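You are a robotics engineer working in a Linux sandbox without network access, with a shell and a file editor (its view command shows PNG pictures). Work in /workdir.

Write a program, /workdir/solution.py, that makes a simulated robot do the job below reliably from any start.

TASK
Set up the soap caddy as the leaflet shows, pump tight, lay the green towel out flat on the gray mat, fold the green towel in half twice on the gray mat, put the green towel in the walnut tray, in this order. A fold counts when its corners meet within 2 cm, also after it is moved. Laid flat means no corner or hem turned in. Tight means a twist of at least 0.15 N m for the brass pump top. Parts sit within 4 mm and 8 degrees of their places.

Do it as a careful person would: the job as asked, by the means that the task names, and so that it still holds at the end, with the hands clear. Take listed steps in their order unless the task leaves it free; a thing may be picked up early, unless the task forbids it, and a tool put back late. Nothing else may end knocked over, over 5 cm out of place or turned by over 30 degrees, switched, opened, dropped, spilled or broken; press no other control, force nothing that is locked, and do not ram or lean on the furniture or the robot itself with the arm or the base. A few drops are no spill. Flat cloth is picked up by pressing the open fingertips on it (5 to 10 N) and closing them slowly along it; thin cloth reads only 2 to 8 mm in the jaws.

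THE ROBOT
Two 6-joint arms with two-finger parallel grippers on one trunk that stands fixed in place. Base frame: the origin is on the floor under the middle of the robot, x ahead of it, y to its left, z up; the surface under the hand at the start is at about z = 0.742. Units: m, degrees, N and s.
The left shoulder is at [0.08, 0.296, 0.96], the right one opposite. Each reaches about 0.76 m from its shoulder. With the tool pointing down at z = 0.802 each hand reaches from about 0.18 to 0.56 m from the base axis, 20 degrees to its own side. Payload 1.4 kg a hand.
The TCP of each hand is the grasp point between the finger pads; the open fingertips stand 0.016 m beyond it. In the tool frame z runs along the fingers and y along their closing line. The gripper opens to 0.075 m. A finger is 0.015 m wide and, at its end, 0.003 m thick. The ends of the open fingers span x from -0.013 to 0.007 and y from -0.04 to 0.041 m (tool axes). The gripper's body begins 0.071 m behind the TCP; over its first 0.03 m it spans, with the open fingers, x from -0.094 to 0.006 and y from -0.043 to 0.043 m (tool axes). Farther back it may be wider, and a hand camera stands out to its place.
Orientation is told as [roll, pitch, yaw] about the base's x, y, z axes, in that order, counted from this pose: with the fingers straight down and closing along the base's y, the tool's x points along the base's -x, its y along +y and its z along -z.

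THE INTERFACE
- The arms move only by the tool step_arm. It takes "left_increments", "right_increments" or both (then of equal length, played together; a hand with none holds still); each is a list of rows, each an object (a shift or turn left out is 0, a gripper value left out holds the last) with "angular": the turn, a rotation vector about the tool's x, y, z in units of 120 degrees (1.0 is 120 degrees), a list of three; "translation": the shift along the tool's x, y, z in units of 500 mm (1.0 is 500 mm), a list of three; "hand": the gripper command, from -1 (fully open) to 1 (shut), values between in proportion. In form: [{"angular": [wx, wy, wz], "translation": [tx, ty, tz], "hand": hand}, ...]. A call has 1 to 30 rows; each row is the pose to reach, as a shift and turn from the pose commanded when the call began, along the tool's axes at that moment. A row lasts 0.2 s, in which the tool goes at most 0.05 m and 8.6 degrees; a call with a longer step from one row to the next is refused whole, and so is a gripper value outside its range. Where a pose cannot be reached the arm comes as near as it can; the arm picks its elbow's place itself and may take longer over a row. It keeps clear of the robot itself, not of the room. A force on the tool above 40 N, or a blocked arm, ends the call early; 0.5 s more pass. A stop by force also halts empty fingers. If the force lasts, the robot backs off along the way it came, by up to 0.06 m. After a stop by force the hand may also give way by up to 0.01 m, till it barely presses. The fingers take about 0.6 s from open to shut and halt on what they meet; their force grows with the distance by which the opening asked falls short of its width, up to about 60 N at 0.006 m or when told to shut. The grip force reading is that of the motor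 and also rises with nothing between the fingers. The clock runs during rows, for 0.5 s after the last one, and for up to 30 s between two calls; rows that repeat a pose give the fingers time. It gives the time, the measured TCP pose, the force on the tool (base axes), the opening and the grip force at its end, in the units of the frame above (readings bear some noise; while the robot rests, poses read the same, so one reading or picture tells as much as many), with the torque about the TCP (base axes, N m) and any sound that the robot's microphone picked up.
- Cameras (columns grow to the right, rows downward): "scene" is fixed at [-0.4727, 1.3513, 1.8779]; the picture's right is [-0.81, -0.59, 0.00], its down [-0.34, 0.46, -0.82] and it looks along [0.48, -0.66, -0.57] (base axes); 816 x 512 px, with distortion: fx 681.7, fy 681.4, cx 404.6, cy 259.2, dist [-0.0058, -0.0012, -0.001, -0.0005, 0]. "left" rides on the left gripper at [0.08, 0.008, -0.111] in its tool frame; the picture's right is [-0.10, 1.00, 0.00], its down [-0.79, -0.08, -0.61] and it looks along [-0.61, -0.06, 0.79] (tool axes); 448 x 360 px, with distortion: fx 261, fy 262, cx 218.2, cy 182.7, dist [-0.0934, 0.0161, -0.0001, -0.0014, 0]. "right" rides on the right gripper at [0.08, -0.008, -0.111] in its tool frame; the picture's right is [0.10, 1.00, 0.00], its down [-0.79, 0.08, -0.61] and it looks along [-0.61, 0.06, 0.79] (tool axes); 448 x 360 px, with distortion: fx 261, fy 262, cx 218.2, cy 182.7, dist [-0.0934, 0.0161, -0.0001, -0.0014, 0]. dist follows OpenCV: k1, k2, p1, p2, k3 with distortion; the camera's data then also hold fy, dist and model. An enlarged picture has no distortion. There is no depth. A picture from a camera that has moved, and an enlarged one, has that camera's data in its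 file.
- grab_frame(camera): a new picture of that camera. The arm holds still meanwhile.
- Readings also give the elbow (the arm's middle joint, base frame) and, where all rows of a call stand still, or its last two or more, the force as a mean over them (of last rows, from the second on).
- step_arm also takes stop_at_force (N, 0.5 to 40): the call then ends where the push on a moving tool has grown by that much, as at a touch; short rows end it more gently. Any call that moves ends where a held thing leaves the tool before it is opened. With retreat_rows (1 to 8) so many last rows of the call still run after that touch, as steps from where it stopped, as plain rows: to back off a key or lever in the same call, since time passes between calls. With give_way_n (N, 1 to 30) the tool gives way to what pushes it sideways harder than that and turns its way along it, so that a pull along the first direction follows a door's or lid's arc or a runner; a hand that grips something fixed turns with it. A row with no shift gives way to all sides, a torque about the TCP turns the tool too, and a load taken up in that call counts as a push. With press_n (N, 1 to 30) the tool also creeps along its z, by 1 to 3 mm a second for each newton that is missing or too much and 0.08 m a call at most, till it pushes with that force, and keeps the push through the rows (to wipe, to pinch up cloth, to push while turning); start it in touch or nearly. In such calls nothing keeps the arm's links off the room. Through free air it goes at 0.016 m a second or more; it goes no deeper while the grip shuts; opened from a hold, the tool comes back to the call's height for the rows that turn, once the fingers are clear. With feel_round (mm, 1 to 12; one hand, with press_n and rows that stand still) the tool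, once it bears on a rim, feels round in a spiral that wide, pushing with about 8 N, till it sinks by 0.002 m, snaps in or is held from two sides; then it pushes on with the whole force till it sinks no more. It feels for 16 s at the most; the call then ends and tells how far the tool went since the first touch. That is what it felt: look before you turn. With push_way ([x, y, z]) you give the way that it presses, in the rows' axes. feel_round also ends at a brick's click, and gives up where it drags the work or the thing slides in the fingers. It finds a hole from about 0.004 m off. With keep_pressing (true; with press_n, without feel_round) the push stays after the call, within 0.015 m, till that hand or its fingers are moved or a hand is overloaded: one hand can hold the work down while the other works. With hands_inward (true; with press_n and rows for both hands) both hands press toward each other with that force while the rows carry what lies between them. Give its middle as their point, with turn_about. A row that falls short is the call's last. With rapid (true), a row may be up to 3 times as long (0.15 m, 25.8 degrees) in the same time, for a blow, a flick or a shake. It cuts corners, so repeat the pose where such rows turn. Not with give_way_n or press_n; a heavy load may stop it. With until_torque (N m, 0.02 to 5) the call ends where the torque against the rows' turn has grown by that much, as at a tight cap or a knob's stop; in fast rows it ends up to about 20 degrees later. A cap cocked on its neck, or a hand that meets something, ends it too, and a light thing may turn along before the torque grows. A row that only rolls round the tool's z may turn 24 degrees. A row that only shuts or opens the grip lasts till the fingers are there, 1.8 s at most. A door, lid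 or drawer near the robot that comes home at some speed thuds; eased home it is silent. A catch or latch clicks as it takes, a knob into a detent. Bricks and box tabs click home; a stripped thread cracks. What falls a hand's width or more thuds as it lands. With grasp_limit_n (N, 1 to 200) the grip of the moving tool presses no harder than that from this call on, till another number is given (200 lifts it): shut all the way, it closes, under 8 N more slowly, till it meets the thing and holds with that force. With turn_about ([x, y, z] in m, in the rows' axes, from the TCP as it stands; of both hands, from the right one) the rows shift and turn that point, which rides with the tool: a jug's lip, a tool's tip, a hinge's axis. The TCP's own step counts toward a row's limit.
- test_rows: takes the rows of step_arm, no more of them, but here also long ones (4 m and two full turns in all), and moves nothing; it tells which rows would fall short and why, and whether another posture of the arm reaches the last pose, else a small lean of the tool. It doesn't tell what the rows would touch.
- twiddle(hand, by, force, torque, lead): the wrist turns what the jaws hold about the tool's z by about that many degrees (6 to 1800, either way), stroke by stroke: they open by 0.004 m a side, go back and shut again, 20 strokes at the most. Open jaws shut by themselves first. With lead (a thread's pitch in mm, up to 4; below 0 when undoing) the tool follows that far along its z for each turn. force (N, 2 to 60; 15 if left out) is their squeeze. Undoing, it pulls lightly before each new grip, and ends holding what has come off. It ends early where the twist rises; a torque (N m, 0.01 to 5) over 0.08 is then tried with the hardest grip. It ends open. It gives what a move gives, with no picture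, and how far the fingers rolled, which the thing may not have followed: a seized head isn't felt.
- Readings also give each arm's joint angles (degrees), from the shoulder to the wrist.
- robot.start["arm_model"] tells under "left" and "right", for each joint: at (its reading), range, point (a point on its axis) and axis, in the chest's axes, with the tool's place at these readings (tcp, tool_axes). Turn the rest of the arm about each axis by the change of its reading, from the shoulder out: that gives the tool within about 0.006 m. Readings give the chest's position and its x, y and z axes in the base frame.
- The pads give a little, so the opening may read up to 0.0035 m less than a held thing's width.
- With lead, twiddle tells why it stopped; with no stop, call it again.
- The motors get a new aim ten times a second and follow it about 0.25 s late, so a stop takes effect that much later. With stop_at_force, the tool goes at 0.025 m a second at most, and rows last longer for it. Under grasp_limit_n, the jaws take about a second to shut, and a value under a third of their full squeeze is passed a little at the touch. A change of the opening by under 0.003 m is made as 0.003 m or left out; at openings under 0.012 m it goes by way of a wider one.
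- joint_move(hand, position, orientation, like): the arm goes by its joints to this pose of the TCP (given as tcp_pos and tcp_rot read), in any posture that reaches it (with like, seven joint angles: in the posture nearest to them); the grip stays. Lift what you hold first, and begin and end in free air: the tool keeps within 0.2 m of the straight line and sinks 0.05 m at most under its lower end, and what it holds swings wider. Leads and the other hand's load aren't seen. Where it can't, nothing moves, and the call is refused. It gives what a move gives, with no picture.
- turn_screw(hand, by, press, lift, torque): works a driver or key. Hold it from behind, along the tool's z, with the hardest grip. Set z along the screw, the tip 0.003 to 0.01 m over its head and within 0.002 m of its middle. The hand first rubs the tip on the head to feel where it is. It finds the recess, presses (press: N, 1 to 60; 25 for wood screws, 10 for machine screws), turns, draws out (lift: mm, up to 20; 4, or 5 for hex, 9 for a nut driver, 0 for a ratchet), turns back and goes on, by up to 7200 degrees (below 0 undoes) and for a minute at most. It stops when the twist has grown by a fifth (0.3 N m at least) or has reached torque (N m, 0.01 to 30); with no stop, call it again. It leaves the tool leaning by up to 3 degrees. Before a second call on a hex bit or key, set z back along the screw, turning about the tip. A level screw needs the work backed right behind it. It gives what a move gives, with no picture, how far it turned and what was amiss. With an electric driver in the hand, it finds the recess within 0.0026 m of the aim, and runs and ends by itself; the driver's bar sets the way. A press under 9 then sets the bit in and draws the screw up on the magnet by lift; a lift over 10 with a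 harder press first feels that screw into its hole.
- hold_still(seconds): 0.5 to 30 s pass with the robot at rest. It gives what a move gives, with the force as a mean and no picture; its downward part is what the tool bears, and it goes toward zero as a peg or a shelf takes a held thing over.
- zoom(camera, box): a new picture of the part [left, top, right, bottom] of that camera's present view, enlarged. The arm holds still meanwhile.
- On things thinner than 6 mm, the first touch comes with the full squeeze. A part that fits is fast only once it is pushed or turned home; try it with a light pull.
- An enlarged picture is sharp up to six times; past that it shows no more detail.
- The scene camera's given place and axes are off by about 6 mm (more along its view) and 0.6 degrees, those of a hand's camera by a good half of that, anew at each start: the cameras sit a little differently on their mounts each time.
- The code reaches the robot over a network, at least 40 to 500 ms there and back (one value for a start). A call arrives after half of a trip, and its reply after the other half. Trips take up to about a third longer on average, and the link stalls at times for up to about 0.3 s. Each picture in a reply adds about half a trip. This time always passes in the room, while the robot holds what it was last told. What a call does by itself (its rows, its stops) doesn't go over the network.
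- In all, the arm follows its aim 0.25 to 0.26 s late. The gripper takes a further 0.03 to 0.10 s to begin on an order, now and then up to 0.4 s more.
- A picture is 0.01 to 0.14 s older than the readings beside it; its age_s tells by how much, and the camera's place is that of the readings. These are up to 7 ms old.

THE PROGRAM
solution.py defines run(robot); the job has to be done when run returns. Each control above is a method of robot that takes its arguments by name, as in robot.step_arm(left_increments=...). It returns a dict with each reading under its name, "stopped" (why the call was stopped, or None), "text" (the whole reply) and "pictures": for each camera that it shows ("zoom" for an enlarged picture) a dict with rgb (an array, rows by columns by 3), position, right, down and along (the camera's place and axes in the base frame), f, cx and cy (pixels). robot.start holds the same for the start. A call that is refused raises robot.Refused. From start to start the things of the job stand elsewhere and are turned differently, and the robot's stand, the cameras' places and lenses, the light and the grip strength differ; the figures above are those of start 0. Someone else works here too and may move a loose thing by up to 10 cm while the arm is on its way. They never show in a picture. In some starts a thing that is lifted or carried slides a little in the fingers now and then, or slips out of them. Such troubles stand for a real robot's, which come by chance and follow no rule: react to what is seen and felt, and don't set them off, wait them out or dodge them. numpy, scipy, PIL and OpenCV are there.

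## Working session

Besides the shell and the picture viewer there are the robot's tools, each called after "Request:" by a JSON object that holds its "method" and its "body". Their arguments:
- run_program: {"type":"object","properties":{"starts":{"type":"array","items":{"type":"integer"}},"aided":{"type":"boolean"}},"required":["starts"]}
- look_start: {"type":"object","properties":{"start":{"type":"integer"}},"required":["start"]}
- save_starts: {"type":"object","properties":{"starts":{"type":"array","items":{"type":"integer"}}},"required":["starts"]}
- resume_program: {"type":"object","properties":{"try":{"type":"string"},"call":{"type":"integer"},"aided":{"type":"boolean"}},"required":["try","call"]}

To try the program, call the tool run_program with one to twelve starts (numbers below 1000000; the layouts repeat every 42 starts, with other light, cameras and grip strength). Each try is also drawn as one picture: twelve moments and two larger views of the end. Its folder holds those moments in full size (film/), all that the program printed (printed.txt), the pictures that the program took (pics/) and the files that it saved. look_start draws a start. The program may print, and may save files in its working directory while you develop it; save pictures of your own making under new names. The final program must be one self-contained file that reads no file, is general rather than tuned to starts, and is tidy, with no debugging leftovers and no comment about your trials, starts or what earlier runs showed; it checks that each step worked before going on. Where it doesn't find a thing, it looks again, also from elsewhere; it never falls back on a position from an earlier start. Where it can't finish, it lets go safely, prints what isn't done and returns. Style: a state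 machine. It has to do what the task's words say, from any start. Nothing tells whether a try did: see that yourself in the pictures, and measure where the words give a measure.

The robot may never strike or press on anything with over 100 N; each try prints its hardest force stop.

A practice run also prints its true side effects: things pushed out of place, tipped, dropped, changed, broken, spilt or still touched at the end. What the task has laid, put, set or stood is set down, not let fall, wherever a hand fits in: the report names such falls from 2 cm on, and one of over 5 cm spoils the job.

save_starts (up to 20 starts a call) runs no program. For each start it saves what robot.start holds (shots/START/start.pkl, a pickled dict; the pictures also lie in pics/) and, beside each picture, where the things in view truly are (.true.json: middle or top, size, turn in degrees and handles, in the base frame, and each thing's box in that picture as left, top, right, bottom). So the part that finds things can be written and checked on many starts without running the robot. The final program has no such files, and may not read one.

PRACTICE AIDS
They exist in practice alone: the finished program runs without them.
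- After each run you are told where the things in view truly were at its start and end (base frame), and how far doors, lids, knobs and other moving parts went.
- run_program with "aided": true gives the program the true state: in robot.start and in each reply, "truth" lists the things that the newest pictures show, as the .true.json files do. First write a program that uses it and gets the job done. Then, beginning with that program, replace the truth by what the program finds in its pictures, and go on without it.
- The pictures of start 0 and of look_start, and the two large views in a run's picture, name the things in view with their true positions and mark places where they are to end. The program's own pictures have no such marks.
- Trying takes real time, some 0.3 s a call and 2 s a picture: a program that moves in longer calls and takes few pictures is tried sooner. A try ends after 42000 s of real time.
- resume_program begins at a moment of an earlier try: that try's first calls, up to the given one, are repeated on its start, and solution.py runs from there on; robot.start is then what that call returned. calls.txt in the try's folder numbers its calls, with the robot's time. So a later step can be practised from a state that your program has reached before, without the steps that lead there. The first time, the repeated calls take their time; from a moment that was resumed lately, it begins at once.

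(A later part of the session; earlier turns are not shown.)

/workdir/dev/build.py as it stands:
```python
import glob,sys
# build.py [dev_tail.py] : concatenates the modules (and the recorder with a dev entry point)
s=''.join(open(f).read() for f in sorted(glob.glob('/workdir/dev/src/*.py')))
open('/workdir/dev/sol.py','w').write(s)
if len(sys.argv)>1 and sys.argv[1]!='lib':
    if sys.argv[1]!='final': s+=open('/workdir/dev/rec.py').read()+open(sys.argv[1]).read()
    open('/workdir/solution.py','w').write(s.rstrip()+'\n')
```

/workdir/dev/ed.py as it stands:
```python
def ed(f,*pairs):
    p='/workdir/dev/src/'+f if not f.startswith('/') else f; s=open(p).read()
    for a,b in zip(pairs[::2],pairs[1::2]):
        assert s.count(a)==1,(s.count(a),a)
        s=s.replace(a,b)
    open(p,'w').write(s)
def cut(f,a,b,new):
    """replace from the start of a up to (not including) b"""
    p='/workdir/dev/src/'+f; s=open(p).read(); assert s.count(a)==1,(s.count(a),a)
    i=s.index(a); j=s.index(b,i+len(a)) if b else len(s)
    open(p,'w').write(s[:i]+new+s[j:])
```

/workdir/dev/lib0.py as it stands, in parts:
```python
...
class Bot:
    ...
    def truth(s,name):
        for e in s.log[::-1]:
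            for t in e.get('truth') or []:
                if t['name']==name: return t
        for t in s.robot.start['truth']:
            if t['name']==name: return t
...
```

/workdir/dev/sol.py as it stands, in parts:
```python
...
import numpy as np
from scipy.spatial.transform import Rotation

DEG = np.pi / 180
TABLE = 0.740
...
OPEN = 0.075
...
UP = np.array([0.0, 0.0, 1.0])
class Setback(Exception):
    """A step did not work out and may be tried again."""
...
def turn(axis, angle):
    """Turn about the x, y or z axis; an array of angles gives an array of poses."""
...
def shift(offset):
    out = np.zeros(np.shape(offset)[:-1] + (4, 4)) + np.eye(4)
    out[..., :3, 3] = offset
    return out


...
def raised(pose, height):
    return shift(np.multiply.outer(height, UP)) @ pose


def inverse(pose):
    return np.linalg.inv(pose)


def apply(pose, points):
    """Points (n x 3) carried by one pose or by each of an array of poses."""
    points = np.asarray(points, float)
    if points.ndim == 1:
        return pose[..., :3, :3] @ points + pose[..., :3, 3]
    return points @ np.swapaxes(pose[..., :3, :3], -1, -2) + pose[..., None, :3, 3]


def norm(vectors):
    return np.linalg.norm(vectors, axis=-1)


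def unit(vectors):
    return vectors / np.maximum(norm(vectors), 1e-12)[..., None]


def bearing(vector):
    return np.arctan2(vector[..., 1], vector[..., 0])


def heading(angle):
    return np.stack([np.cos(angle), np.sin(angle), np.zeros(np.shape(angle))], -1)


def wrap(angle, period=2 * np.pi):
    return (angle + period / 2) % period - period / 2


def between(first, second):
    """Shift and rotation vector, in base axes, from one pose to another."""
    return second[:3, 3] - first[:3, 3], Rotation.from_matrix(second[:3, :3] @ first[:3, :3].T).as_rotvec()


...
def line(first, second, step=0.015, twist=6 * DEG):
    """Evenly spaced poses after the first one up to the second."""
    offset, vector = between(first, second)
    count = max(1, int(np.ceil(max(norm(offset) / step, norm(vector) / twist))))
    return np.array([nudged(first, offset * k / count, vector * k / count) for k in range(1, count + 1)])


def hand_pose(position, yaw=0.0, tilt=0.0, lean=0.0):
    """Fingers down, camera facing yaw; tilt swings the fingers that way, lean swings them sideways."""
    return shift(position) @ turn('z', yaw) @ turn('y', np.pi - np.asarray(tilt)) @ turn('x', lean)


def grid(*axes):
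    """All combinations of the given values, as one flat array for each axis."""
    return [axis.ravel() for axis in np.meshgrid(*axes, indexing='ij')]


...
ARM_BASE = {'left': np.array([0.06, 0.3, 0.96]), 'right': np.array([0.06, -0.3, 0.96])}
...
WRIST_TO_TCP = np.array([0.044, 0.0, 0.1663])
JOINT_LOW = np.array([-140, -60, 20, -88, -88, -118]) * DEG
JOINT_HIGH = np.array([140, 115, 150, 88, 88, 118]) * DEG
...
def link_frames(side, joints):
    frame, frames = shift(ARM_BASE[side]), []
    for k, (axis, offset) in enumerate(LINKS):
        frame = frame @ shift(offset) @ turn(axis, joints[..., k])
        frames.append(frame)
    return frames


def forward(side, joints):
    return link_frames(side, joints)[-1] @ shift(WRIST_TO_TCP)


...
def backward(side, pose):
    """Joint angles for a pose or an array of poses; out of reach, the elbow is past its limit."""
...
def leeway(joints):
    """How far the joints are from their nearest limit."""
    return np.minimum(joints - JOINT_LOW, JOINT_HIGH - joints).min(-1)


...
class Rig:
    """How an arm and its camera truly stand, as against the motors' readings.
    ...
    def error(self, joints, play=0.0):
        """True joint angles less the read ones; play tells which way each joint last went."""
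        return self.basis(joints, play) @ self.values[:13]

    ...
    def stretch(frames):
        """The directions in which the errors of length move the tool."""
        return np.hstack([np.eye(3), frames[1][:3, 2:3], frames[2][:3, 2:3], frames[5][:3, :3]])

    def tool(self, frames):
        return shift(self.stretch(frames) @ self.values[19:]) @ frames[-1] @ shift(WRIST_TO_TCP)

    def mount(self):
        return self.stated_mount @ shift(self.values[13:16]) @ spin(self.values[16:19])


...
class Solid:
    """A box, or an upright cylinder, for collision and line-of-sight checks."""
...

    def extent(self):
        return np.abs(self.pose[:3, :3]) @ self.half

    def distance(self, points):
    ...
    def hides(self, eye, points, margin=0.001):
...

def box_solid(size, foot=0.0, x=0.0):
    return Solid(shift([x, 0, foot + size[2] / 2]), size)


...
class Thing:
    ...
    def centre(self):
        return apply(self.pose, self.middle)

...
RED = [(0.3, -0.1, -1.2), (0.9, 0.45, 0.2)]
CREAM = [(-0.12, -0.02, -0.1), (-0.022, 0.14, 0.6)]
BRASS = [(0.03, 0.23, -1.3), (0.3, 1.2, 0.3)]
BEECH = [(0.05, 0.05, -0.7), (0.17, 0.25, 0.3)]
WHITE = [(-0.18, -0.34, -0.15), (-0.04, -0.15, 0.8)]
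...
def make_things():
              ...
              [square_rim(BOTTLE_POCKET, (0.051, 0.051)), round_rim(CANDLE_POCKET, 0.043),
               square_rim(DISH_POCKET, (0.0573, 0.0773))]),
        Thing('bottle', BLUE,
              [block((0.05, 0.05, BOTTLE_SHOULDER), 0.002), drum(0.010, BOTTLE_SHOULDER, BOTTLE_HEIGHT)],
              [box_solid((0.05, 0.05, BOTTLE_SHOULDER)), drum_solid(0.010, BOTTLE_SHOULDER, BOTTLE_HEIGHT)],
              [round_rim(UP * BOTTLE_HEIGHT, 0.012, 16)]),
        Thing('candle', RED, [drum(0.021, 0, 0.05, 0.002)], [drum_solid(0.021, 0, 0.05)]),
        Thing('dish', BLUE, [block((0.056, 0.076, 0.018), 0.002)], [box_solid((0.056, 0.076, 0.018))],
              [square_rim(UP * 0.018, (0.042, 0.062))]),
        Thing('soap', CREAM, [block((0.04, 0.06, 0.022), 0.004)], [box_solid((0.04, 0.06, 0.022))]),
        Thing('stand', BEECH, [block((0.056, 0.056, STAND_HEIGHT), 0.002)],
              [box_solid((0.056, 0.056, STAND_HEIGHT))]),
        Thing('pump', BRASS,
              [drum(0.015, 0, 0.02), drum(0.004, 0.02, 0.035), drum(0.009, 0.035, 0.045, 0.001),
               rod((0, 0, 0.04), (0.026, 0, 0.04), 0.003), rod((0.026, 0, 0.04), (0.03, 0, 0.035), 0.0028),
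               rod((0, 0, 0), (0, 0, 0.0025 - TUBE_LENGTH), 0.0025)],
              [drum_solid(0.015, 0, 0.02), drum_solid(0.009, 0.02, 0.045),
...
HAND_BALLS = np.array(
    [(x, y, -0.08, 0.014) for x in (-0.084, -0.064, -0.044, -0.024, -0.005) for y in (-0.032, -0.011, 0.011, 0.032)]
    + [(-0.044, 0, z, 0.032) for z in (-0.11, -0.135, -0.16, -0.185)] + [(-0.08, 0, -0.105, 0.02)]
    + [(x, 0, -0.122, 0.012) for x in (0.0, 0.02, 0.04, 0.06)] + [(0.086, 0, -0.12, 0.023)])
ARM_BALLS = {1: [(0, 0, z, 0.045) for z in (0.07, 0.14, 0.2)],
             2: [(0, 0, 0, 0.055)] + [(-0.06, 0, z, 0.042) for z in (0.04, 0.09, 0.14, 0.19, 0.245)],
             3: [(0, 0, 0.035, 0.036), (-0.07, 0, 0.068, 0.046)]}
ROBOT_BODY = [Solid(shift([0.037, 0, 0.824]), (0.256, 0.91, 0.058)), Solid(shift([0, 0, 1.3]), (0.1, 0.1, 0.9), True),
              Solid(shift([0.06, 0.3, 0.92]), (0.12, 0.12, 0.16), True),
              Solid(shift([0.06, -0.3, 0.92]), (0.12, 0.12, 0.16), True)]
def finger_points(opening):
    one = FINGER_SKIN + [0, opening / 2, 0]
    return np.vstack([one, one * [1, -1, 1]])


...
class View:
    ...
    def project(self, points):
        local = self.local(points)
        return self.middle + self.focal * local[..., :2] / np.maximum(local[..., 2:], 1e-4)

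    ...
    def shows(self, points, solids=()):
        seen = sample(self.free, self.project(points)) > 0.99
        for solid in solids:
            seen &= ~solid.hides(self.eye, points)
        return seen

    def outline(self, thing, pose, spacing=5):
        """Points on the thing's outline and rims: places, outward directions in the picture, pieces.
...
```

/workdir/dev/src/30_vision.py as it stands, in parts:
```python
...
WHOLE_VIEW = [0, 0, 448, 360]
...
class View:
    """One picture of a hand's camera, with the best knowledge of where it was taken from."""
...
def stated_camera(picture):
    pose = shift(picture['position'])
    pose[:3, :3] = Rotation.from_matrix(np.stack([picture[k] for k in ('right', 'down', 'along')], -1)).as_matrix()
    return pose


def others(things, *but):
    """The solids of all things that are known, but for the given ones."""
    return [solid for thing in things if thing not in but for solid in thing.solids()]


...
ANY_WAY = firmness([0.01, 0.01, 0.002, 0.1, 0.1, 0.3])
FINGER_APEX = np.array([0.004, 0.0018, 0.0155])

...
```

View /workdir/runs/007_start12/film.png

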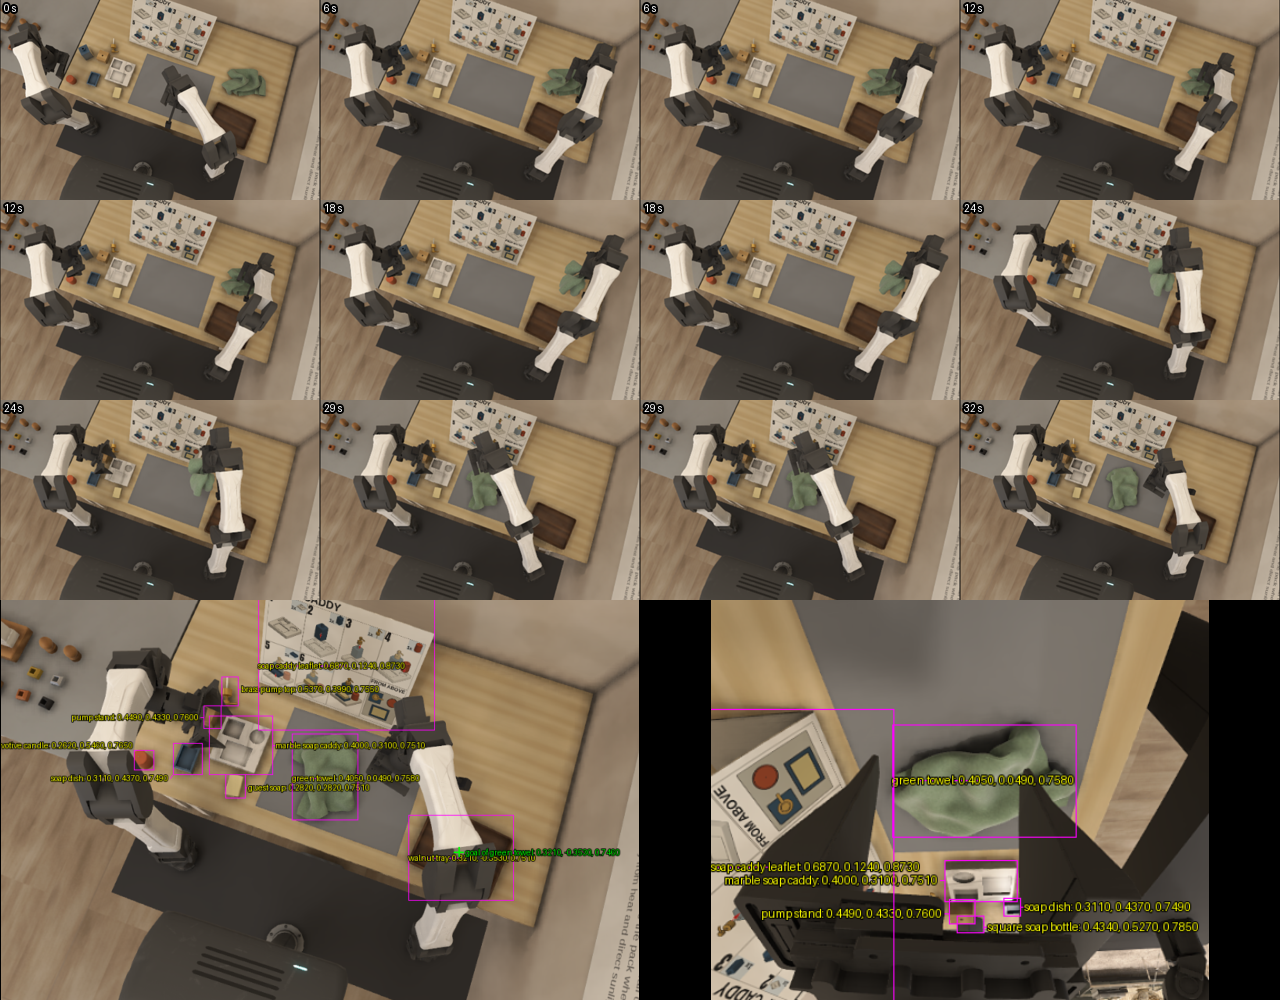

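```bash
cd /workdir/dev; python - <<'E'
from ed import *
ed('10_geometry.py',
'''        return np.hstack([np.eye(3), frames[1][:3, 2:3], frames[2][:3, 2:3], frames[5][:3, :3]])
''','''        hand = frames[5][..., :3, :3]
        return np.concatenate([np.eye(3) + 0 * hand, frames[1][..., :3, 2:3], frames[2][..., :3, 2:3], hand], -1)
''',
'from scipy.spatial.transform import Rotation','from scipy.sparse.csgraph import dijkstra\nfrom scipy.spatial.distance import cdist\nfrom scipy.spatial.transform import Rotation',
'[-140, -60, 20, -88, -88, -118]','[-140, -60, 25, -88, -88, -118]')
ed('20_things.py','(-0.12, -0.02, -0.1), (-0.022','(-0.12, -0.02, -0.55), (-0.022','(0.05, 0.05, -0.7)','(0.05, 0.05, -0.9)','(0.042, 0.062)','(0.043, 0.063)',
'''def box_solid(''','''class Balls:
    """A cluster of balls as an obstacle."""

    def __init__(self, centres, radii):
        self.centres, self.radii = centres, radii

    def bounds(self):
        return self.centres.min(0) - self.radii.max(), self.centres.max(0) + self.radii.max()

    def distance(self, points):
        return (cdist(points.reshape(-1, 3), self.centres) - self.radii).min(-1).reshape(points.shape[:-1])


def gap(centres, radii, obstacles, enough=0.05):
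    """Least distance, up to enough, from each set of balls (... x n x 3) to the obstacles."""
    least = np.full(centres.shape[:-1], enough)
    radii = np.broadcast_to(radii, least.shape)
    low, high = centres - (radii + enough)[..., None], centres + (radii + enough)[..., None]
    for obstacle in obstacles:
        first, last = obstacle.bounds()
        near = ((high > first) & (low < last)).all(-1)
        if near.any():
            least[near] = np.minimum(least[near], obstacle.distance(centres[near]) - radii[near])
    return least.min(-1)


def box_solid(''',
'''    def extent(self):
        return np.abs(self.pose[:3, :3]) @ self.half
''','''    def bounds(self):
        extent = np.abs(self.pose[:3, :3]) @ self.half
        return self.pose[:3, 3] - extent, self.pose[:3, 3] + extent

    def skin(self):
        """A few points all over its surface."""
        points = np.stack(grid(*[(-1.0, 0.0, 1.0)] * 3), -1)
        if self.is_round:
            points[:, :2] = unit(points[:, :2])
        return apply(self.pose, points * self.half)
''')
ed('30_vision.py','np.array([0.004, 0.0018, 0.0155])','np.array([0.0055, 0.0018, 0.0155])')
E
cat > src/40_motion.py <<'E'
# ---------------------------------------------------------------- moving

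FRICTION = np.array([0.24, 0.6, 0.56, 0.28, 0.34, 0.27]) * DEG
JOINT_COST = np.array([1.3, 1.3, 1.1, 0.9, 0.9, 0.8])
TABLE_SLAB = Solid(shift([0.5, 0, TABLE - 0.5]), (2, 3, 1))
LINE_OF_SIGHT = unit(np.array([0.0, -0.36, 1.0]))


class Arm:
    """One arm: its latest readings, what it holds, and its calibrated kinematics.

    Joint angles are in the motors' terms, poses are true ones. The wind is how far the command
    leads each joint to overcome its friction; the slack is what the last picture showed to be off.
    """

    def __init__(self, side, start):
        self.side = side
        self.play, self.wind, self.slack = np.zeros((3, 6))
        self.opening = OPEN
        self.held, self.grasp = None, None
        self.note(start)
        self.rig = Rig(side, inverse(forward(side, self.joints)) @ stated_camera(start['pictures'][side]))

    def note(self, reply):
        roll, pitch, yaw = np.array(reply[f'{self.side}_tcp_rot']) * DEG
        pose = shift(reply[f'{self.side}_tcp_pos']) @ turn('z', yaw) @ turn('y', pitch) @ turn('x', roll)
        self.joints = backward(self.side, pose @ turn('y', np.pi))
        self.width = reply[f'{self.side}_grip_width']
        self.carry_along()

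    def carry_along(self):
        if self.held:
            self.held.pose = self.pose() @ self.grasp

    def frames(self, joints):
        return link_frames(self.side, joints + self.rig.error(joints, self.play) + self.slack)

    def pose(self, joints=None):
        return self.rig.tool(self.frames(self.joints if joints is None else joints))

    def solve(self, poses):
        stretch = self.rig.stretch(link_frames(self.side, backward(self.side, poses))) @ self.rig.values[19:]
        joints = backward(self.side, shift(-stretch) @ poses)
        return joints - self.rig.error(joints, self.play) - self.slack

    def outward(self, place):
        """The direction from the arm's base to a place."""
        return bearing(place - ARM_BASE[self.side])

    def balls(self, joints):
        """The arm and the hand's body as balls: centres and radii. The camera is the last."""
        frames = self.frames(joints)
        sets = [(frames[link], np.array(balls)) for link, balls in ARM_BALLS.items()]
        sets.append((self.rig.tool(frames), HAND_BALLS))
        return (np.concatenate([apply(frame, balls[:, :3]) for frame, balls in sets], -2),
                np.concatenate([balls[:, 3] for _, balls in sets]))

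    def obstacle(self, joints=None):
        joints = self.joints if joints is None else joints
        centres, radii = self.balls(joints)
        fingers = apply(self.pose(joints), finger_points(self.width)[::4])
        return Balls(np.vstack([centres, fingers]), np.concatenate([radii, np.full(len(fingers), 0.008)]))

    def room(self, joints, obstacles, points):
        """Clearance of the arm and of these points of the tool frame, for each set of joint angles."""
        centres, radii = self.balls(joints)
        links = len(radii) - len(HAND_BALLS)
        to_itself = (norm(centres[..., :links, :] - centres[..., -1:, :]) - radii[:links] - radii[-1]).min(-1)
        moving = len(ARM_BALLS[1])
        body = np.minimum(to_itself, gap(centres[..., moving:, :], radii[moving:], obstacles)) - 0.004
        return np.minimum(body, gap(apply(self.pose(joints), points), 0.0, obstacles))

    def tool_points(self):
        """The fingers and what they hold, as points of the tool frame."""
        load = [solid.skin() for solid in self.held.solids(self.grasp)] if self.held else []
        return np.vstack([finger_points(self.width)] + load)

    def commands(self, path):
        """The joint angles to command along a path, from the present ones on, and the winds there."""
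        path = np.vstack([self.joints, path])
        winds = [self.wind]
        for step in np.diff(path, axis=0):
            winds.append(np.clip(winds[-1] + 5 * step, -FRICTION, FRICTION))
        return path + winds, np.array(winds)


def joint_line(first, second):
    count = int(np.abs(second - first).max() / (1.5 * DEG)) + 1
    return np.linspace(first, second, count + 1)[1:]


def resample(values, stations, wanted):
    return np.stack([np.interp(wanted, stations, column) for column in np.transpose(values)], -1)


def as_row(step, opening):
    return {'translation': (step[:3, 3] / 0.5).tolist(),
            'angular': (Rotation.from_matrix(step[:3, :3]).as_rotvec() / (120 * DEG)).tolist(),
            'hand': float(np.clip(1 - 2 * opening / OPEN, -1, 1))}


class Body:
    """The robot with what it knows of the room: moves that keep clear of things, and pictures."""

    def __init__(self, robot):
        self.robot = robot
        self.left, self.right = Arm('left', robot.start), Arm('right', robot.start)
        self.things = make_things()
        self.unseen = {'table': Solid(shift([0.7, 0, 0.8]), (1, 2, 0.1)),
                       'ahead': Solid(shift([1.02, 0, 0.88]), (1, 2, 0.3)),
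                       'right': Solid(shift([0.5, -0.93, 1]), (2, 1, 2))}
        self.random = np.random.default_rng(0)
        self.wood = {}

    def other(self, arm):
        return self.left if arm is self.right else self.right

    def solids(self, *but):
        return others(self.things.values(), *but)

    def furniture(self):
        return [TABLE_SLAB, *ROBOT_BODY, *self.unseen.values()]

    def obstacles(self, arm, *but):
        return self.furniture() + self.solids(arm.held, *but) + [self.other(arm).obstacle()]

    def drive(self, paths, pace=0.04, twist=8 * DEG, wait=0, **options):
        """Plays paths of joint angles (equally long, by arm); tells whether they ran to their end."""
        plans = {arm: arm.commands(path) for arm, path in paths.items()}
        effort = 1e-6
        for arm, (commands, _) in plans.items():
            poses = forward(arm.side, commands)
            steps = inverse(poses[:-1]) @ poses[1:]
            effort = np.maximum(effort, np.maximum(norm(steps[:, :3, 3]) / pace,
                                                   Rotation.from_matrix(steps[:, :3, :3]).magnitude() / twist))
        stations = np.concatenate([[0], np.cumsum(effort)])
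        moments = np.append(np.linspace(0, stations[-1], int(np.ceil(stations[-1])) + 1), [stations[-1]] * wait)
        for first in range(0, len(moments) - 1, 30):
            chunk, rows = moments[first:first + 31], {}
            for arm, (commands, winds) in plans.items():
                poses = forward(arm.side, resample(commands, stations, chunk))
                rows[f'{arm.side}_increments'] = [as_row(step, arm.opening) for step in inverse(poses[0]) @ poses[1:]]
                arm.wind = resample(winds, stations, chunk[-1])
                for step in np.diff(resample(commands - winds, stations, chunk), axis=0):
                    arm.play = np.clip(arm.play + step / 0.003, -1, 1)
            self.reply = self.robot.step_arm(**rows, **options)
            self.left.note(self.reply)
            self.right.note(self.reply)
            if self.reply['stopped'] or 'out of reach' in self.reply['text']:
                return False
        return True

    def follow(self, courses, **options):
        """Moves tools through poses (equally many, by arm)."""
        paths = {arm: arm.solve(np.array(poses)) for arm, poses in courses.items()}
        for arm, path in paths.items():
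            if leeway(path).min() < min(0, leeway(arm.joints)) - 0.5 * DEG:
                raise Setback(f"a move lies beyond the {arm.side} arm's reach")
        return self.drive(paths, **options)

    def glide(self, arm, *poses, **options):
        """Moves the tool in straight lines through the poses."""
        corners = [arm.pose(), *poses]
        return self.follow({arm: np.vstack([line(a, b, 0.004, 2 * DEG) for a, b in zip(corners, poses)])}, **options)

    def settle(self, arm, pose, within=0.0006, tries=3):
        """Works off what the soft joints leave of the way to a pose in free air."""
        for _ in range(tries):
            offset, vector = between(arm.pose(), pose)
            if norm(offset * [1, 1, 0.6]) < within and norm(vector) < 15 * within:
                break
            self.glide(arm, pose)

    def set_jaws(self, arms, opening, force=200, wait=1, **options):
        for arm in arms:
            arm.opening = opening
        return self.drive({arm: [arm.joints] for arm in arms}, wait=wait, grasp_limit_n=force, **options)

    def route(self, arm, goal, margin):
        """A clear path of joint angles to the goal, or None. What is held upright stays upright."""
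        obstacles, points = self.obstacles(arm), arm.tool_points()
        ends = np.array([arm.joints, goal])
        end_poses, end_room = arm.pose(ends), arm.room(ends, obstacles, points)
        upright = arm.held and (end_poses @ arm.grasp)[:, 2, 2].min() > 0.95

        def allowed(joints):
            poses = arm.pose(joints)
            needed = (end_room + 0.2 * cdist(poses[:, :3, 3], end_poses[:, :3, 3])).min(-1) - 0.002
            good = arm.room(joints, obstacles, points) >= np.minimum(margin, needed)
            return good & ((poses @ arm.grasp)[:, 2, 2] > 0.92) if upright else good

        if allowed(joint_line(*ends)).all():
            return joint_line(*ends)
        midway = line(*end_poses, 0.08, 1.0)
        lifted = [arm.solve(raised(pose, np.array([0.025, 0.05, 0.09, 0.14]))) for pose in [end_poses[0], *midway]]
        scattered = ends.mean(0) + self.random.normal(size=(120, 6)) * [0.4, 0.4, 0.4, 0.5, 0.3, 0.7]
        stops = np.vstack(lifted + [scattered])
        stops = np.vstack([ends, stops[(leeway(stops) > 3 * DEG) & allowed(stops)][:50]])
        costs = cdist(stops * JOINT_COST, stops * JOINT_COST) + 0.1
        for _ in range(250):
            distances, previous = dijkstra(costs, indices=1, return_predecessors=True)
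            if not np.isfinite(distances[0]):
                break
            here, legs = 0, []
            while here != 1:
                legs.append(joint_line(stops[here], stops[previous[here]]))
                if not allowed(legs[-1]).all():
                    costs[here, previous[here]] = costs[previous[here], here] = np.inf
                    break
                here = previous[here]
            else:
                return np.vstack(legs)
        return None

    def travel(self, arm, pose, margin=0.018, **options):
        """Takes the tool to a pose on a path that keeps clear of everything known."""
        arm.slack = np.zeros(6)
        goal = arm.solve(pose)
        path = self.route(arm, goal, margin) if leeway(goal) > 0 else None
        if path is None:
            raise Setback(f'no clear way for the {arm.side} arm')
        if not self.drive({arm: path}, **options):
            raise Setback(f'the {arm.side} arm was stopped on its way')

    def posture(self, arm, swing, reach, height, tilt, twist=0):
        """A pose given about the arm's own base, in degrees; swing and twist count away from the other arm."""
        way = DEG if arm is self.left else -DEG
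        place = ARM_BASE[arm.side] * [1, 1, 0] + reach * heading(swing * way) + height * UP
        return hand_pose(place, (swing + twist) * way, tilt * DEG)

    def park(self, arm):
        self.travel(arm, self.posture(arm, -3, 0.26, 0.99, 10))

    def picture(self, arm, target=None, width=None):
        """A view from the hand's camera: the whole one, or enlarged to that width around a target."""
        box = WHOLE_VIEW
        if target is not None:
            local = apply(inverse(arm.pose() @ arm.rig.mount()), target)
            size = np.array(WHOLE_VIEW[2:])
            half = size / 2 * np.clip(260 * width / norm(local) / size[1], 0.25, 1)
            middle = np.clip(size / 2 + 255 * local[:2] / local[2], half, size - half)
            box = np.concatenate([middle - half, middle + half]).round().astype(int).tolist()
        picture = self.robot.zoom(camera=arm.side, box=box)['pictures']['zoom']
        view = View(picture, arm.rig, arm.play, arm.width, self.wood.get(arm.side))
        self.wood[arm.side] = view.wood
        return view

    def aim(self, arm, target, distance, unlike=(), slant=0.0, subject=None):
        """Brings the camera to look at a target, from near the given slant and unlike the given views."""
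        yaw, tilt, lean, span = grid(np.arange(-180, 180, 15) * DEG, np.arange(-35, 66, 10) * DEG,
                                     np.array([-20, 0, 20]) * DEG, distance * np.array([0.85, 1, 1.2, 1.5]))
        cameras = hand_pose(np.zeros(3), yaw, tilt, lean) @ arm.rig.mount()
        rays = cameras[:, :3, :3] @ LINE_OF_SIGHT
        eyes = target - rays * span[:, None]
        poses = hand_pose(eyes - cameras[:, :3, 3], yaw, tilt, lean)
        joints = arm.solve(poses)
        cost = 0.4 * norm((joints - arm.joints) * JOINT_COST) + 2.5 * np.abs(np.log(span / distance))
        cost += 1.5 * (np.arccos(-rays[:, 2]) - slant) ** 2
        for view in unlike:
            cost += 2 * np.exp(-(norm(rays - unit(target - view.eye)) / 0.45) ** 2)
        order = np.array([k for k in np.argsort(cost) if leeway(joints[k]) > 4 * DEG][:400], int)
        order = order[arm.room(joints[order], self.obstacles(arm), arm.tool_points()[::3]) > 0.025]
        screens = self.solids(subject) + ROBOT_BODY
        for k in order:
            if not any(solid.hides(eyes[k], target, 0.008) for solid in screens if solid.distance(target) > 0.015):
                return self.travel(arm, poses[k])
        raise Setback(f'no place for the {arm.side} camera to look from')


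E
python build.py; cd ..; python - <<'E'
import pickle,numpy as np,sys
sys.path.insert(0,'dev')
from sol import *
np.set_printoptions(precision=3,suppress=True,linewidth=170)
P=np.array([[*s['left_tcp_pos'],*s['right_tcp_pos'],*s['left_tcp_rot'],*s['right_tcp_rot']] for s in (pickle.load(open(f'shots/{i}/start.pkl','rb')) for i in range(40))])
print(P.min(0),P.max(0))
class R: start=pickle.load(open('shots/0/start.pkl','rb'))
b=Body(R)
for a in [(0,.2,.97,0),(0,.22,.99,0),(0,.21,.96,-5),(0,.34,1.03,20),(0,.32,1.05,20),(0,.38,1.08,50),(0,.4,1.1,55),(-3,.26,.99,10),(-60,.22,.99,0),(-60,.34,1.03,20)]:
    T=b.posture(b.left,*a); q=b.left.solve(T); print(a,q/DEG,leeway(q)/DEG,b.left.room(q,b.furniture(),b.left.tool_points()),(T@b.left.rig.mount())[:3,3])
E
```

```text
[ 0.161  0.172  0.959  0.255 -0.15   0.96  -0.6   -0.4   -0.7   -1.    -0.5    0.1  ] [0.353 0.623 1.02  0.322 0.017 1.021 0.9   1.2   0.3   0.8   0.7   0.4  ]
(0, 0.2, 0.97, 0) [  0.     -6.076 112.613  73.463  -0.      0.   ] 14.536920373838448 0.03720810476576501 [0.179 0.309 1.083]
(0, 0.22, 0.99, 0) [  0.     -1.771 104.072  77.699  -0.      0.   ] 10.300956482576794 0.046 [0.199 0.309 1.103]
(0, 0.21, 0.96, -5) [  0.      0.899 109.33   74.771  -0.      0.   ] 13.229327990523938 0.041331092218428 [0.2   0.309 1.079]
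(0, 0.34, 1.03, 20) [ 0.     6.892 85.722 67.386 -0.     0.   ] 20.613860944009033 0.046 [0.286 0.309 1.108]
(0, 0.32, 1.05, 20) [ 0.     3.491 84.784 71.725 -0.     0.   ] 16.275224639206737 0.046 [0.266 0.309 1.128]
(0, 0.38, 1.08, 50) [  0.     -9.478 102.322  37.156  -0.      0.   ] 47.67837075323736 0.046 [0.302 0.309 1.091]
(0, 0.4, 1.1, 55) [  0.     -8.339 100.048  33.29   -0.      0.   ] 49.9518331303577 0.046 [0.322 0.309 1.099]
(-3, 0.26, 0.99, 10) [ -3.     -2.262 103.638  68.624   0.      0.   ] 19.37607794032505 0.046 [0.221 0.301 1.087]
(-60, 0.22, 0.99, 0) [-60.     -1.771 104.072  77.699  -0.     -0.   ] 10.300956482576794 0.046 [0.138 0.184 1.103]
(-60, 0.34, 1.03, 20) [-60.      6.892  85.722  67.386   0.     -0.   ] 20.613860944009033 0.046 [0.181 0.109 1.108]
```

```bash
cd /workdir; ls runs/008_start1/pics | head -12; ls runs/008_start1/pics | wc -l; head -5 runs/008_start1/calls.txt; tail -5 runs/008_start1/calls.txt; du -sh runs/008_start1/*; df -h /workdir | tail -1; python - <<'E'
import pickle,cv2,glob,numpy as np
L=pickle.load(open('runs/008_start1/log.pkl','rb'))
P=[e for e in L if e['kind']=='pic']; F=sorted(glob.glob('runs/008_start1/pics/*zoom*.png')); print(len(P),len(F),len(L))
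print(np.abs(cv2.imread(F[-1])[:,:,::-1].astype(int)-P[-1]['pic']['rgb']).max())
print(P[-1]['truth'])
E
```

```text
000_left.json
000_left.png
000_right.json
000_right.png
000_scene.json
000_scene.png
120_zoom.json
120_zoom.png
123_zoom.json
123_zoom.png
126_zoom.json
126_zoom.png
128
1 2.7 s step_arm
2 5.4 s step_arm
3 6.3 s step_arm
4 7.2 s step_arm
5 8.2 s step_arm
191 258.4 s zoom
192 258.7 s zoom
193 260.7 s step_arm
194 260.9 s zoom
195 261.2 s zoom
4.0K	runs/008_start1/calls.txt
2.5M	runs/008_start1/film
1.2M	runs/008_start1/film.png
31M	runs/008_start1/log.pkl
17M	runs/008_start1/pics
4.0K	runs/008_start1/printed.txt
8.0K	runs/008_start1/solution.py
/dev/vda        252G  2.5G   79G   3% /
61 61 195
0
[{'name': 'square soap bottle', 'centre': [0.24, 0.562, 0.785], 'size': [0.05, 0.05, 0.09], 'yaw': -21.0, 'tilt': 0, 'foot_top_z': [0.74, 0.83]}, {'name': 'votive candle', 'centre': [0.496, 0.535, 0.765], 'size': [0.042, 0.042, 0.05], 'yaw': 24.0, 'tilt': 0, 'foot_top_z': [0.74, 0.79]}, {'name': 'soap dish', 'centre': [0.223, 0.466, 0.749], 'size': [0.076, 0.056, 0.018], 'yaw': -1.0, 'tilt': 0, 'foot_top_z': [0.74, 0.758]}, {'name': 'guest soap', 'centre': [0.225, 0.319, 0.751], 'size': [0.06, 0.04, 0.022], 'yaw': -9.0, 'tilt': 0, 'foot_top_z': [0.74, 0.762]}, {'name': 'brass pump top', 'centre': [0.388, 0.576, 0.755], 'size': [0.048, 0.03, 0.081], 'yaw': 40.0, 'tilt': 101, 'foot_top_z': [0.728, 0.782]}, {'name': 'green towel', 'centre': [0.541, -0.3, 0.759], 'corners': [[0.515, -0.2, 0.744], [0.451, -0.382, 0.746], [0.573, -0.399, 0.758], [0.636, -0.223, 0.743]], 'top_z': 0.797, 'own_corners': [[0.568, -0.215, 0.743], [0.485, -0.288, 0.743], [0.476, -0.343, 0.78], [0.636, -0.223, 0.743]], 'lies_open': 0.33}, {'name': 'gray mat', 'top': [0.355, 0.055, 0.742], 'size':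 [0.41, 0.31], 'yaw': -90.0}, {'name': 'marble soap caddy', 'centre': [0.35, 0.36, 0.751], 'size': [0.136, 0.136, 0.022], 'yaw': -90.0, 'tilt': 0, 'foot_top_z': [0.74, 0.762]}, {'name': 'walnut tray', 'centre': [0.27, -0.325, 0.751], 'size': [0.23, 0.18, 0.022], 'yaw': -97.0, 'tilt': 0, 'foot_top_z': [0.74, 0.762]}, {'name': 'pump stand', 'centre': [0.399, 0.483, 0.76], 'size': [0.056, 0.056, 0.04], 'yaw': -90.0, 'tilt': 0, 'foot_top_z': [0.74, 0.78]}, {'name': 'soap caddy leaflet', 'centre': [0.659, 0.269, 0.873], 'size': [0.42, 0.193, 0.265], 'yaw': -82.0, 'tilt': 0, 'foot_top_z': [0.74, 1.005]}]
```

```bash
cd /workdir/dev; cat > rec.py <<'E'

# ======================================================= development only
import pickle, time, traceback, sys, os
np.set_printoptions(precision=1, suppress=True, linewidth=200)
class Rec:
    """Logs every call; pictures are in pics/ by call number."""
    def __init__(s, robot, first=0):
        s.robot, s.start, s.n, s.truth, s.clock = robot, robot.start, first, {}, 0
        s.f = open('log.pkl', 'wb') if not hasattr(robot, 'offline') else None
        s.keep('start', {}, robot.start)
    def keep(s, name, kw, r):
        for t in r.get('truth') or []: s.truth[t['name']] = t
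        s.clock = r.get('clock', s.clock)
        if s.f:
            q = dict(r); q['pictures'] = {k: {a: b for a, b in p.items() if a != 'rgb'} for k, p in (r.get('pictures') or {}).items()}
            pickle.dump((s.n, name, kw, q), s.f); s.f.flush()
    def __getattr__(s, name):
        if name.startswith('__'): raise AttributeError(name)
        if name == 'Refused': return s.robot.Refused
        def call(**kw):
            s.n += 1
            r = getattr(s.robot, name)(**kw)
            s.keep(name, kw, r)
            if name != 'zoom':
                x = [l for l in r['text'].split('\n') if not l.startswith(('left_', 'right_', 'chest', 'clock')) and ' joints allow' not in l]
                if x: print(f'   [{s.n}]', ' | '.join(x)[:230])
            return r
        return call
def true_of(rec, name):
    return next((t for n, t in rec.truth.items() if n.endswith({'pump': 'top'}.get(name, name))), None)
def show_things(body, names=None):
    for t in body.things.values():
        g = true_of(body.robot, t.name)
        if names and t.name not in names: continue
        if t.pose is None: print(t.name, None, end='; ')
        elif g: print(t.name, (t.centre() - g.get('centre', g.get('top'))) * 1e3, round(wrap(bearing(t.pose[:3, 0]) / DEG - g['yaw'], 90), 1), end='; ')
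    print()
_picture = Body.picture
def _logged_picture(s, arm, *a, **k):
    v = _picture(s, arm, *a, **k); v.n = s.robot.n
    if hasattr(s.robot.robot, 'offline'): s.robot.robot.views[v.n] = v
    return v
Body.picture = _logged_picture
def plain(o):
    if type(o).__name__ in ('Solid',): return ('Solid', o.pose, o.half * 2, o.is_round)
    return o
def checkpoint(body, label, **extra):
    d = dict(things={n: t.pose for n, t in body.things.items()}, wood=body.wood, unseen={k: plain(v) for k, v in body.unseen.items()}, extra=extra, n=body.robot.n,
             arms={a.side: dict(play=a.play, wind=a.wind, slack=a.slack, opening=a.opening, joints=a.joints, width=a.width, grasp=a.grasp, held=a.held and a.held.name, values=a.rig.values, mount=a.rig.stated_mount) for a in (body.left, body.right)})
    if body.robot.f: pickle.dump(d, open(f'cp_{body.robot.n}.pkl', 'wb'))
    print(f'== {label} call {body.robot.n} t={body.robot.clock:.0f} cpu={time.process_time():.0f}')
def restore(body, d):
    for n, p in d['things'].items(): body.things[n].pose = p
    body.wood = d['wood']; body.unseen = {k: Solid(*v[1:]) for k, v in d['unseen'].items()}
    for a in (body.left, body.right):
        e = d['arms'][a.side]
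        for k in ('play', 'wind', 'slack', 'opening', 'joints', 'width', 'grasp'): setattr(a, k, e[k])
        a.held = e['held'] and body.things[e['held']]; a.rig.values = e['values']; a.rig.stated_mount = e['mount']
    return d['extra']
E
cat > replay.py <<'E'
import sys,pickle,glob,os
sys.path.insert(0,'/workdir/dev')
exec(open('/workdir/dev/sol.py').read()); exec(open('/workdir/dev/rec.py').read())
def rundir(r): return sorted(glob.glob(f'/workdir/runs/*{r}'))[-1]
def read_log(run):
    out=[]; f=open(rundir(run)+'/log.pkl','rb')
    while True:
        try: out.append(pickle.load(f))
        except EOFError: return out
class End(BaseException): pass
class Replay:
    offline=True
    class Refused(Exception): pass
    def __init__(s,run,at=None):
        s.dir=rundir(run); L=read_log(run); s.log={e[0]:e for e in L}; s.start=L[0][3]; s.n=L[0][0] if at is None else at; s.views={}
    def get(s,n):
        r=dict(s.log[n][3])
        r['pictures']={k:dict(p,rgb=cv2.imread(f'{s.dir}/pics/{n:03d}_{k}.png')[:,:,::-1]) for k,p in r['pictures'].items()}
        return r
    def __getattr__(s,name):
        if name.startswith('__'): raise AttributeError(name)
        def call(**kw):
            s.n+=1
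            if s.n not in s.log: raise End()
            if name=='zoom':
                while s.log[s.n][1]!='zoom':
                    s.n+=1
                    if s.n not in s.log: raise End()
            elif s.log[s.n][1]=='zoom':
                s.n-=1; return s.get(max(k for k in s.log if k<=s.n and s.log[k][1]!='zoom'))
            return s.get(s.n)
        return call
def draw(view,things=(),k=1,text=None):
    im=cv2.resize(np.clip(view.rgb[:,:,::-1]*(.7+.3*view.free[...,None]),0,255).astype(np.uint8),None,fx=k,fy=k,interpolation=cv2.INTER_CUBIC)
    for t in things:
        if t.pose is None: continue
        P,_,_=view.outline(t,t.pose); P=P[view.shows(P,others(things,t))]
        for u in view.project(P): cv2.circle(im,tuple(np.round((u+.5)*k-.5).astype(int).tolist()),1,(0,255,0),-1)
    cv2.putText(im,str(text or getattr(view,'n','')),(3,14),0,.5,(0,255,255),1)
    return im
def sheet(ims,cols,out='/workdir/dev/a.png',scale=1):
    h=max(i.shape[0] for i in ims); w=max(i.shape[1] for i in ims); M=np.zeros((-(-len(ims)//cols)*h,cols*w,3),np.uint8)
    for k,i in enumerate(ims): M[k//cols*h:k//cols*h+i.shape[0],k%cols*w:k%cols*w+i.shape[1]]=i
    cv2.imwrite(out,cv2.resize(M,None,fx=scale,fy=scale,interpolation=cv2.INTER_AREA))
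E
sed -i "s#exec(open('/workdir/dev/sol.py').read()); exec(open('/workdir/dev/rec.py').read())#for _f in ('/workdir/dev/sol.py','/workdir/dev/rec.py'): exec(compile(open(_f).read(),_f,'exec'))#" replay.py
cat > src/50_scout.py <<'E'
# ---------------------------------------------------------------- finding things

SWEEP = ([(swing, 0.2, 0.98, 0) for swing in (-40, 15, 70)]
         + [(swing, 0.32, 1.06, 22) for swing in (60, 20, -20, -55)]
         + [(swing, 0.37, 1.11, 50) for swing in (-35, -5, 25)])


class Scout:
    """Finds the things with the hands' cameras, and calibrates the arms on them."""

    def __init__(self, body):
        self.body, self.things = body, body.things

    def sweep(self, arm, stops):
        views = []
        for stop in stops:
            self.body.travel(arm, self.body.posture(arm, *stop))
            views.append(self.body.picture(arm))
        return views

    def circle(self, arm, thing, distances, slant, width=None):
        """Views of a thing from different sides."""
        views, target = [], thing.centre()
        for distance in distances:
            self.body.aim(arm, target, distance, views, slant, thing)
            views.append(self.body.picture(arm, *((target, width) if width else ())))
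        return views


E
cat > t_sweep.py <<'E'
def run(robot):
    rec=Rec(robot); b=Body(rec); s=Scout(b)
    b.park(b.right)
    s.sweep(b.left,SWEEP)
    b.park(b.left)
    s.sweep(b.right,[(-40,.2,.98,0),(5,.2,.98,0),(12,.32,1.06,22),(-20,.32,1.06,22),(-50,.32,1.06,22),(-35,.37,1.11,50),(0,.37,1.11,50)])
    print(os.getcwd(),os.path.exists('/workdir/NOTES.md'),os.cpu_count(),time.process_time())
E
python build.py t_sweep.py
```

```text
(no output)
```

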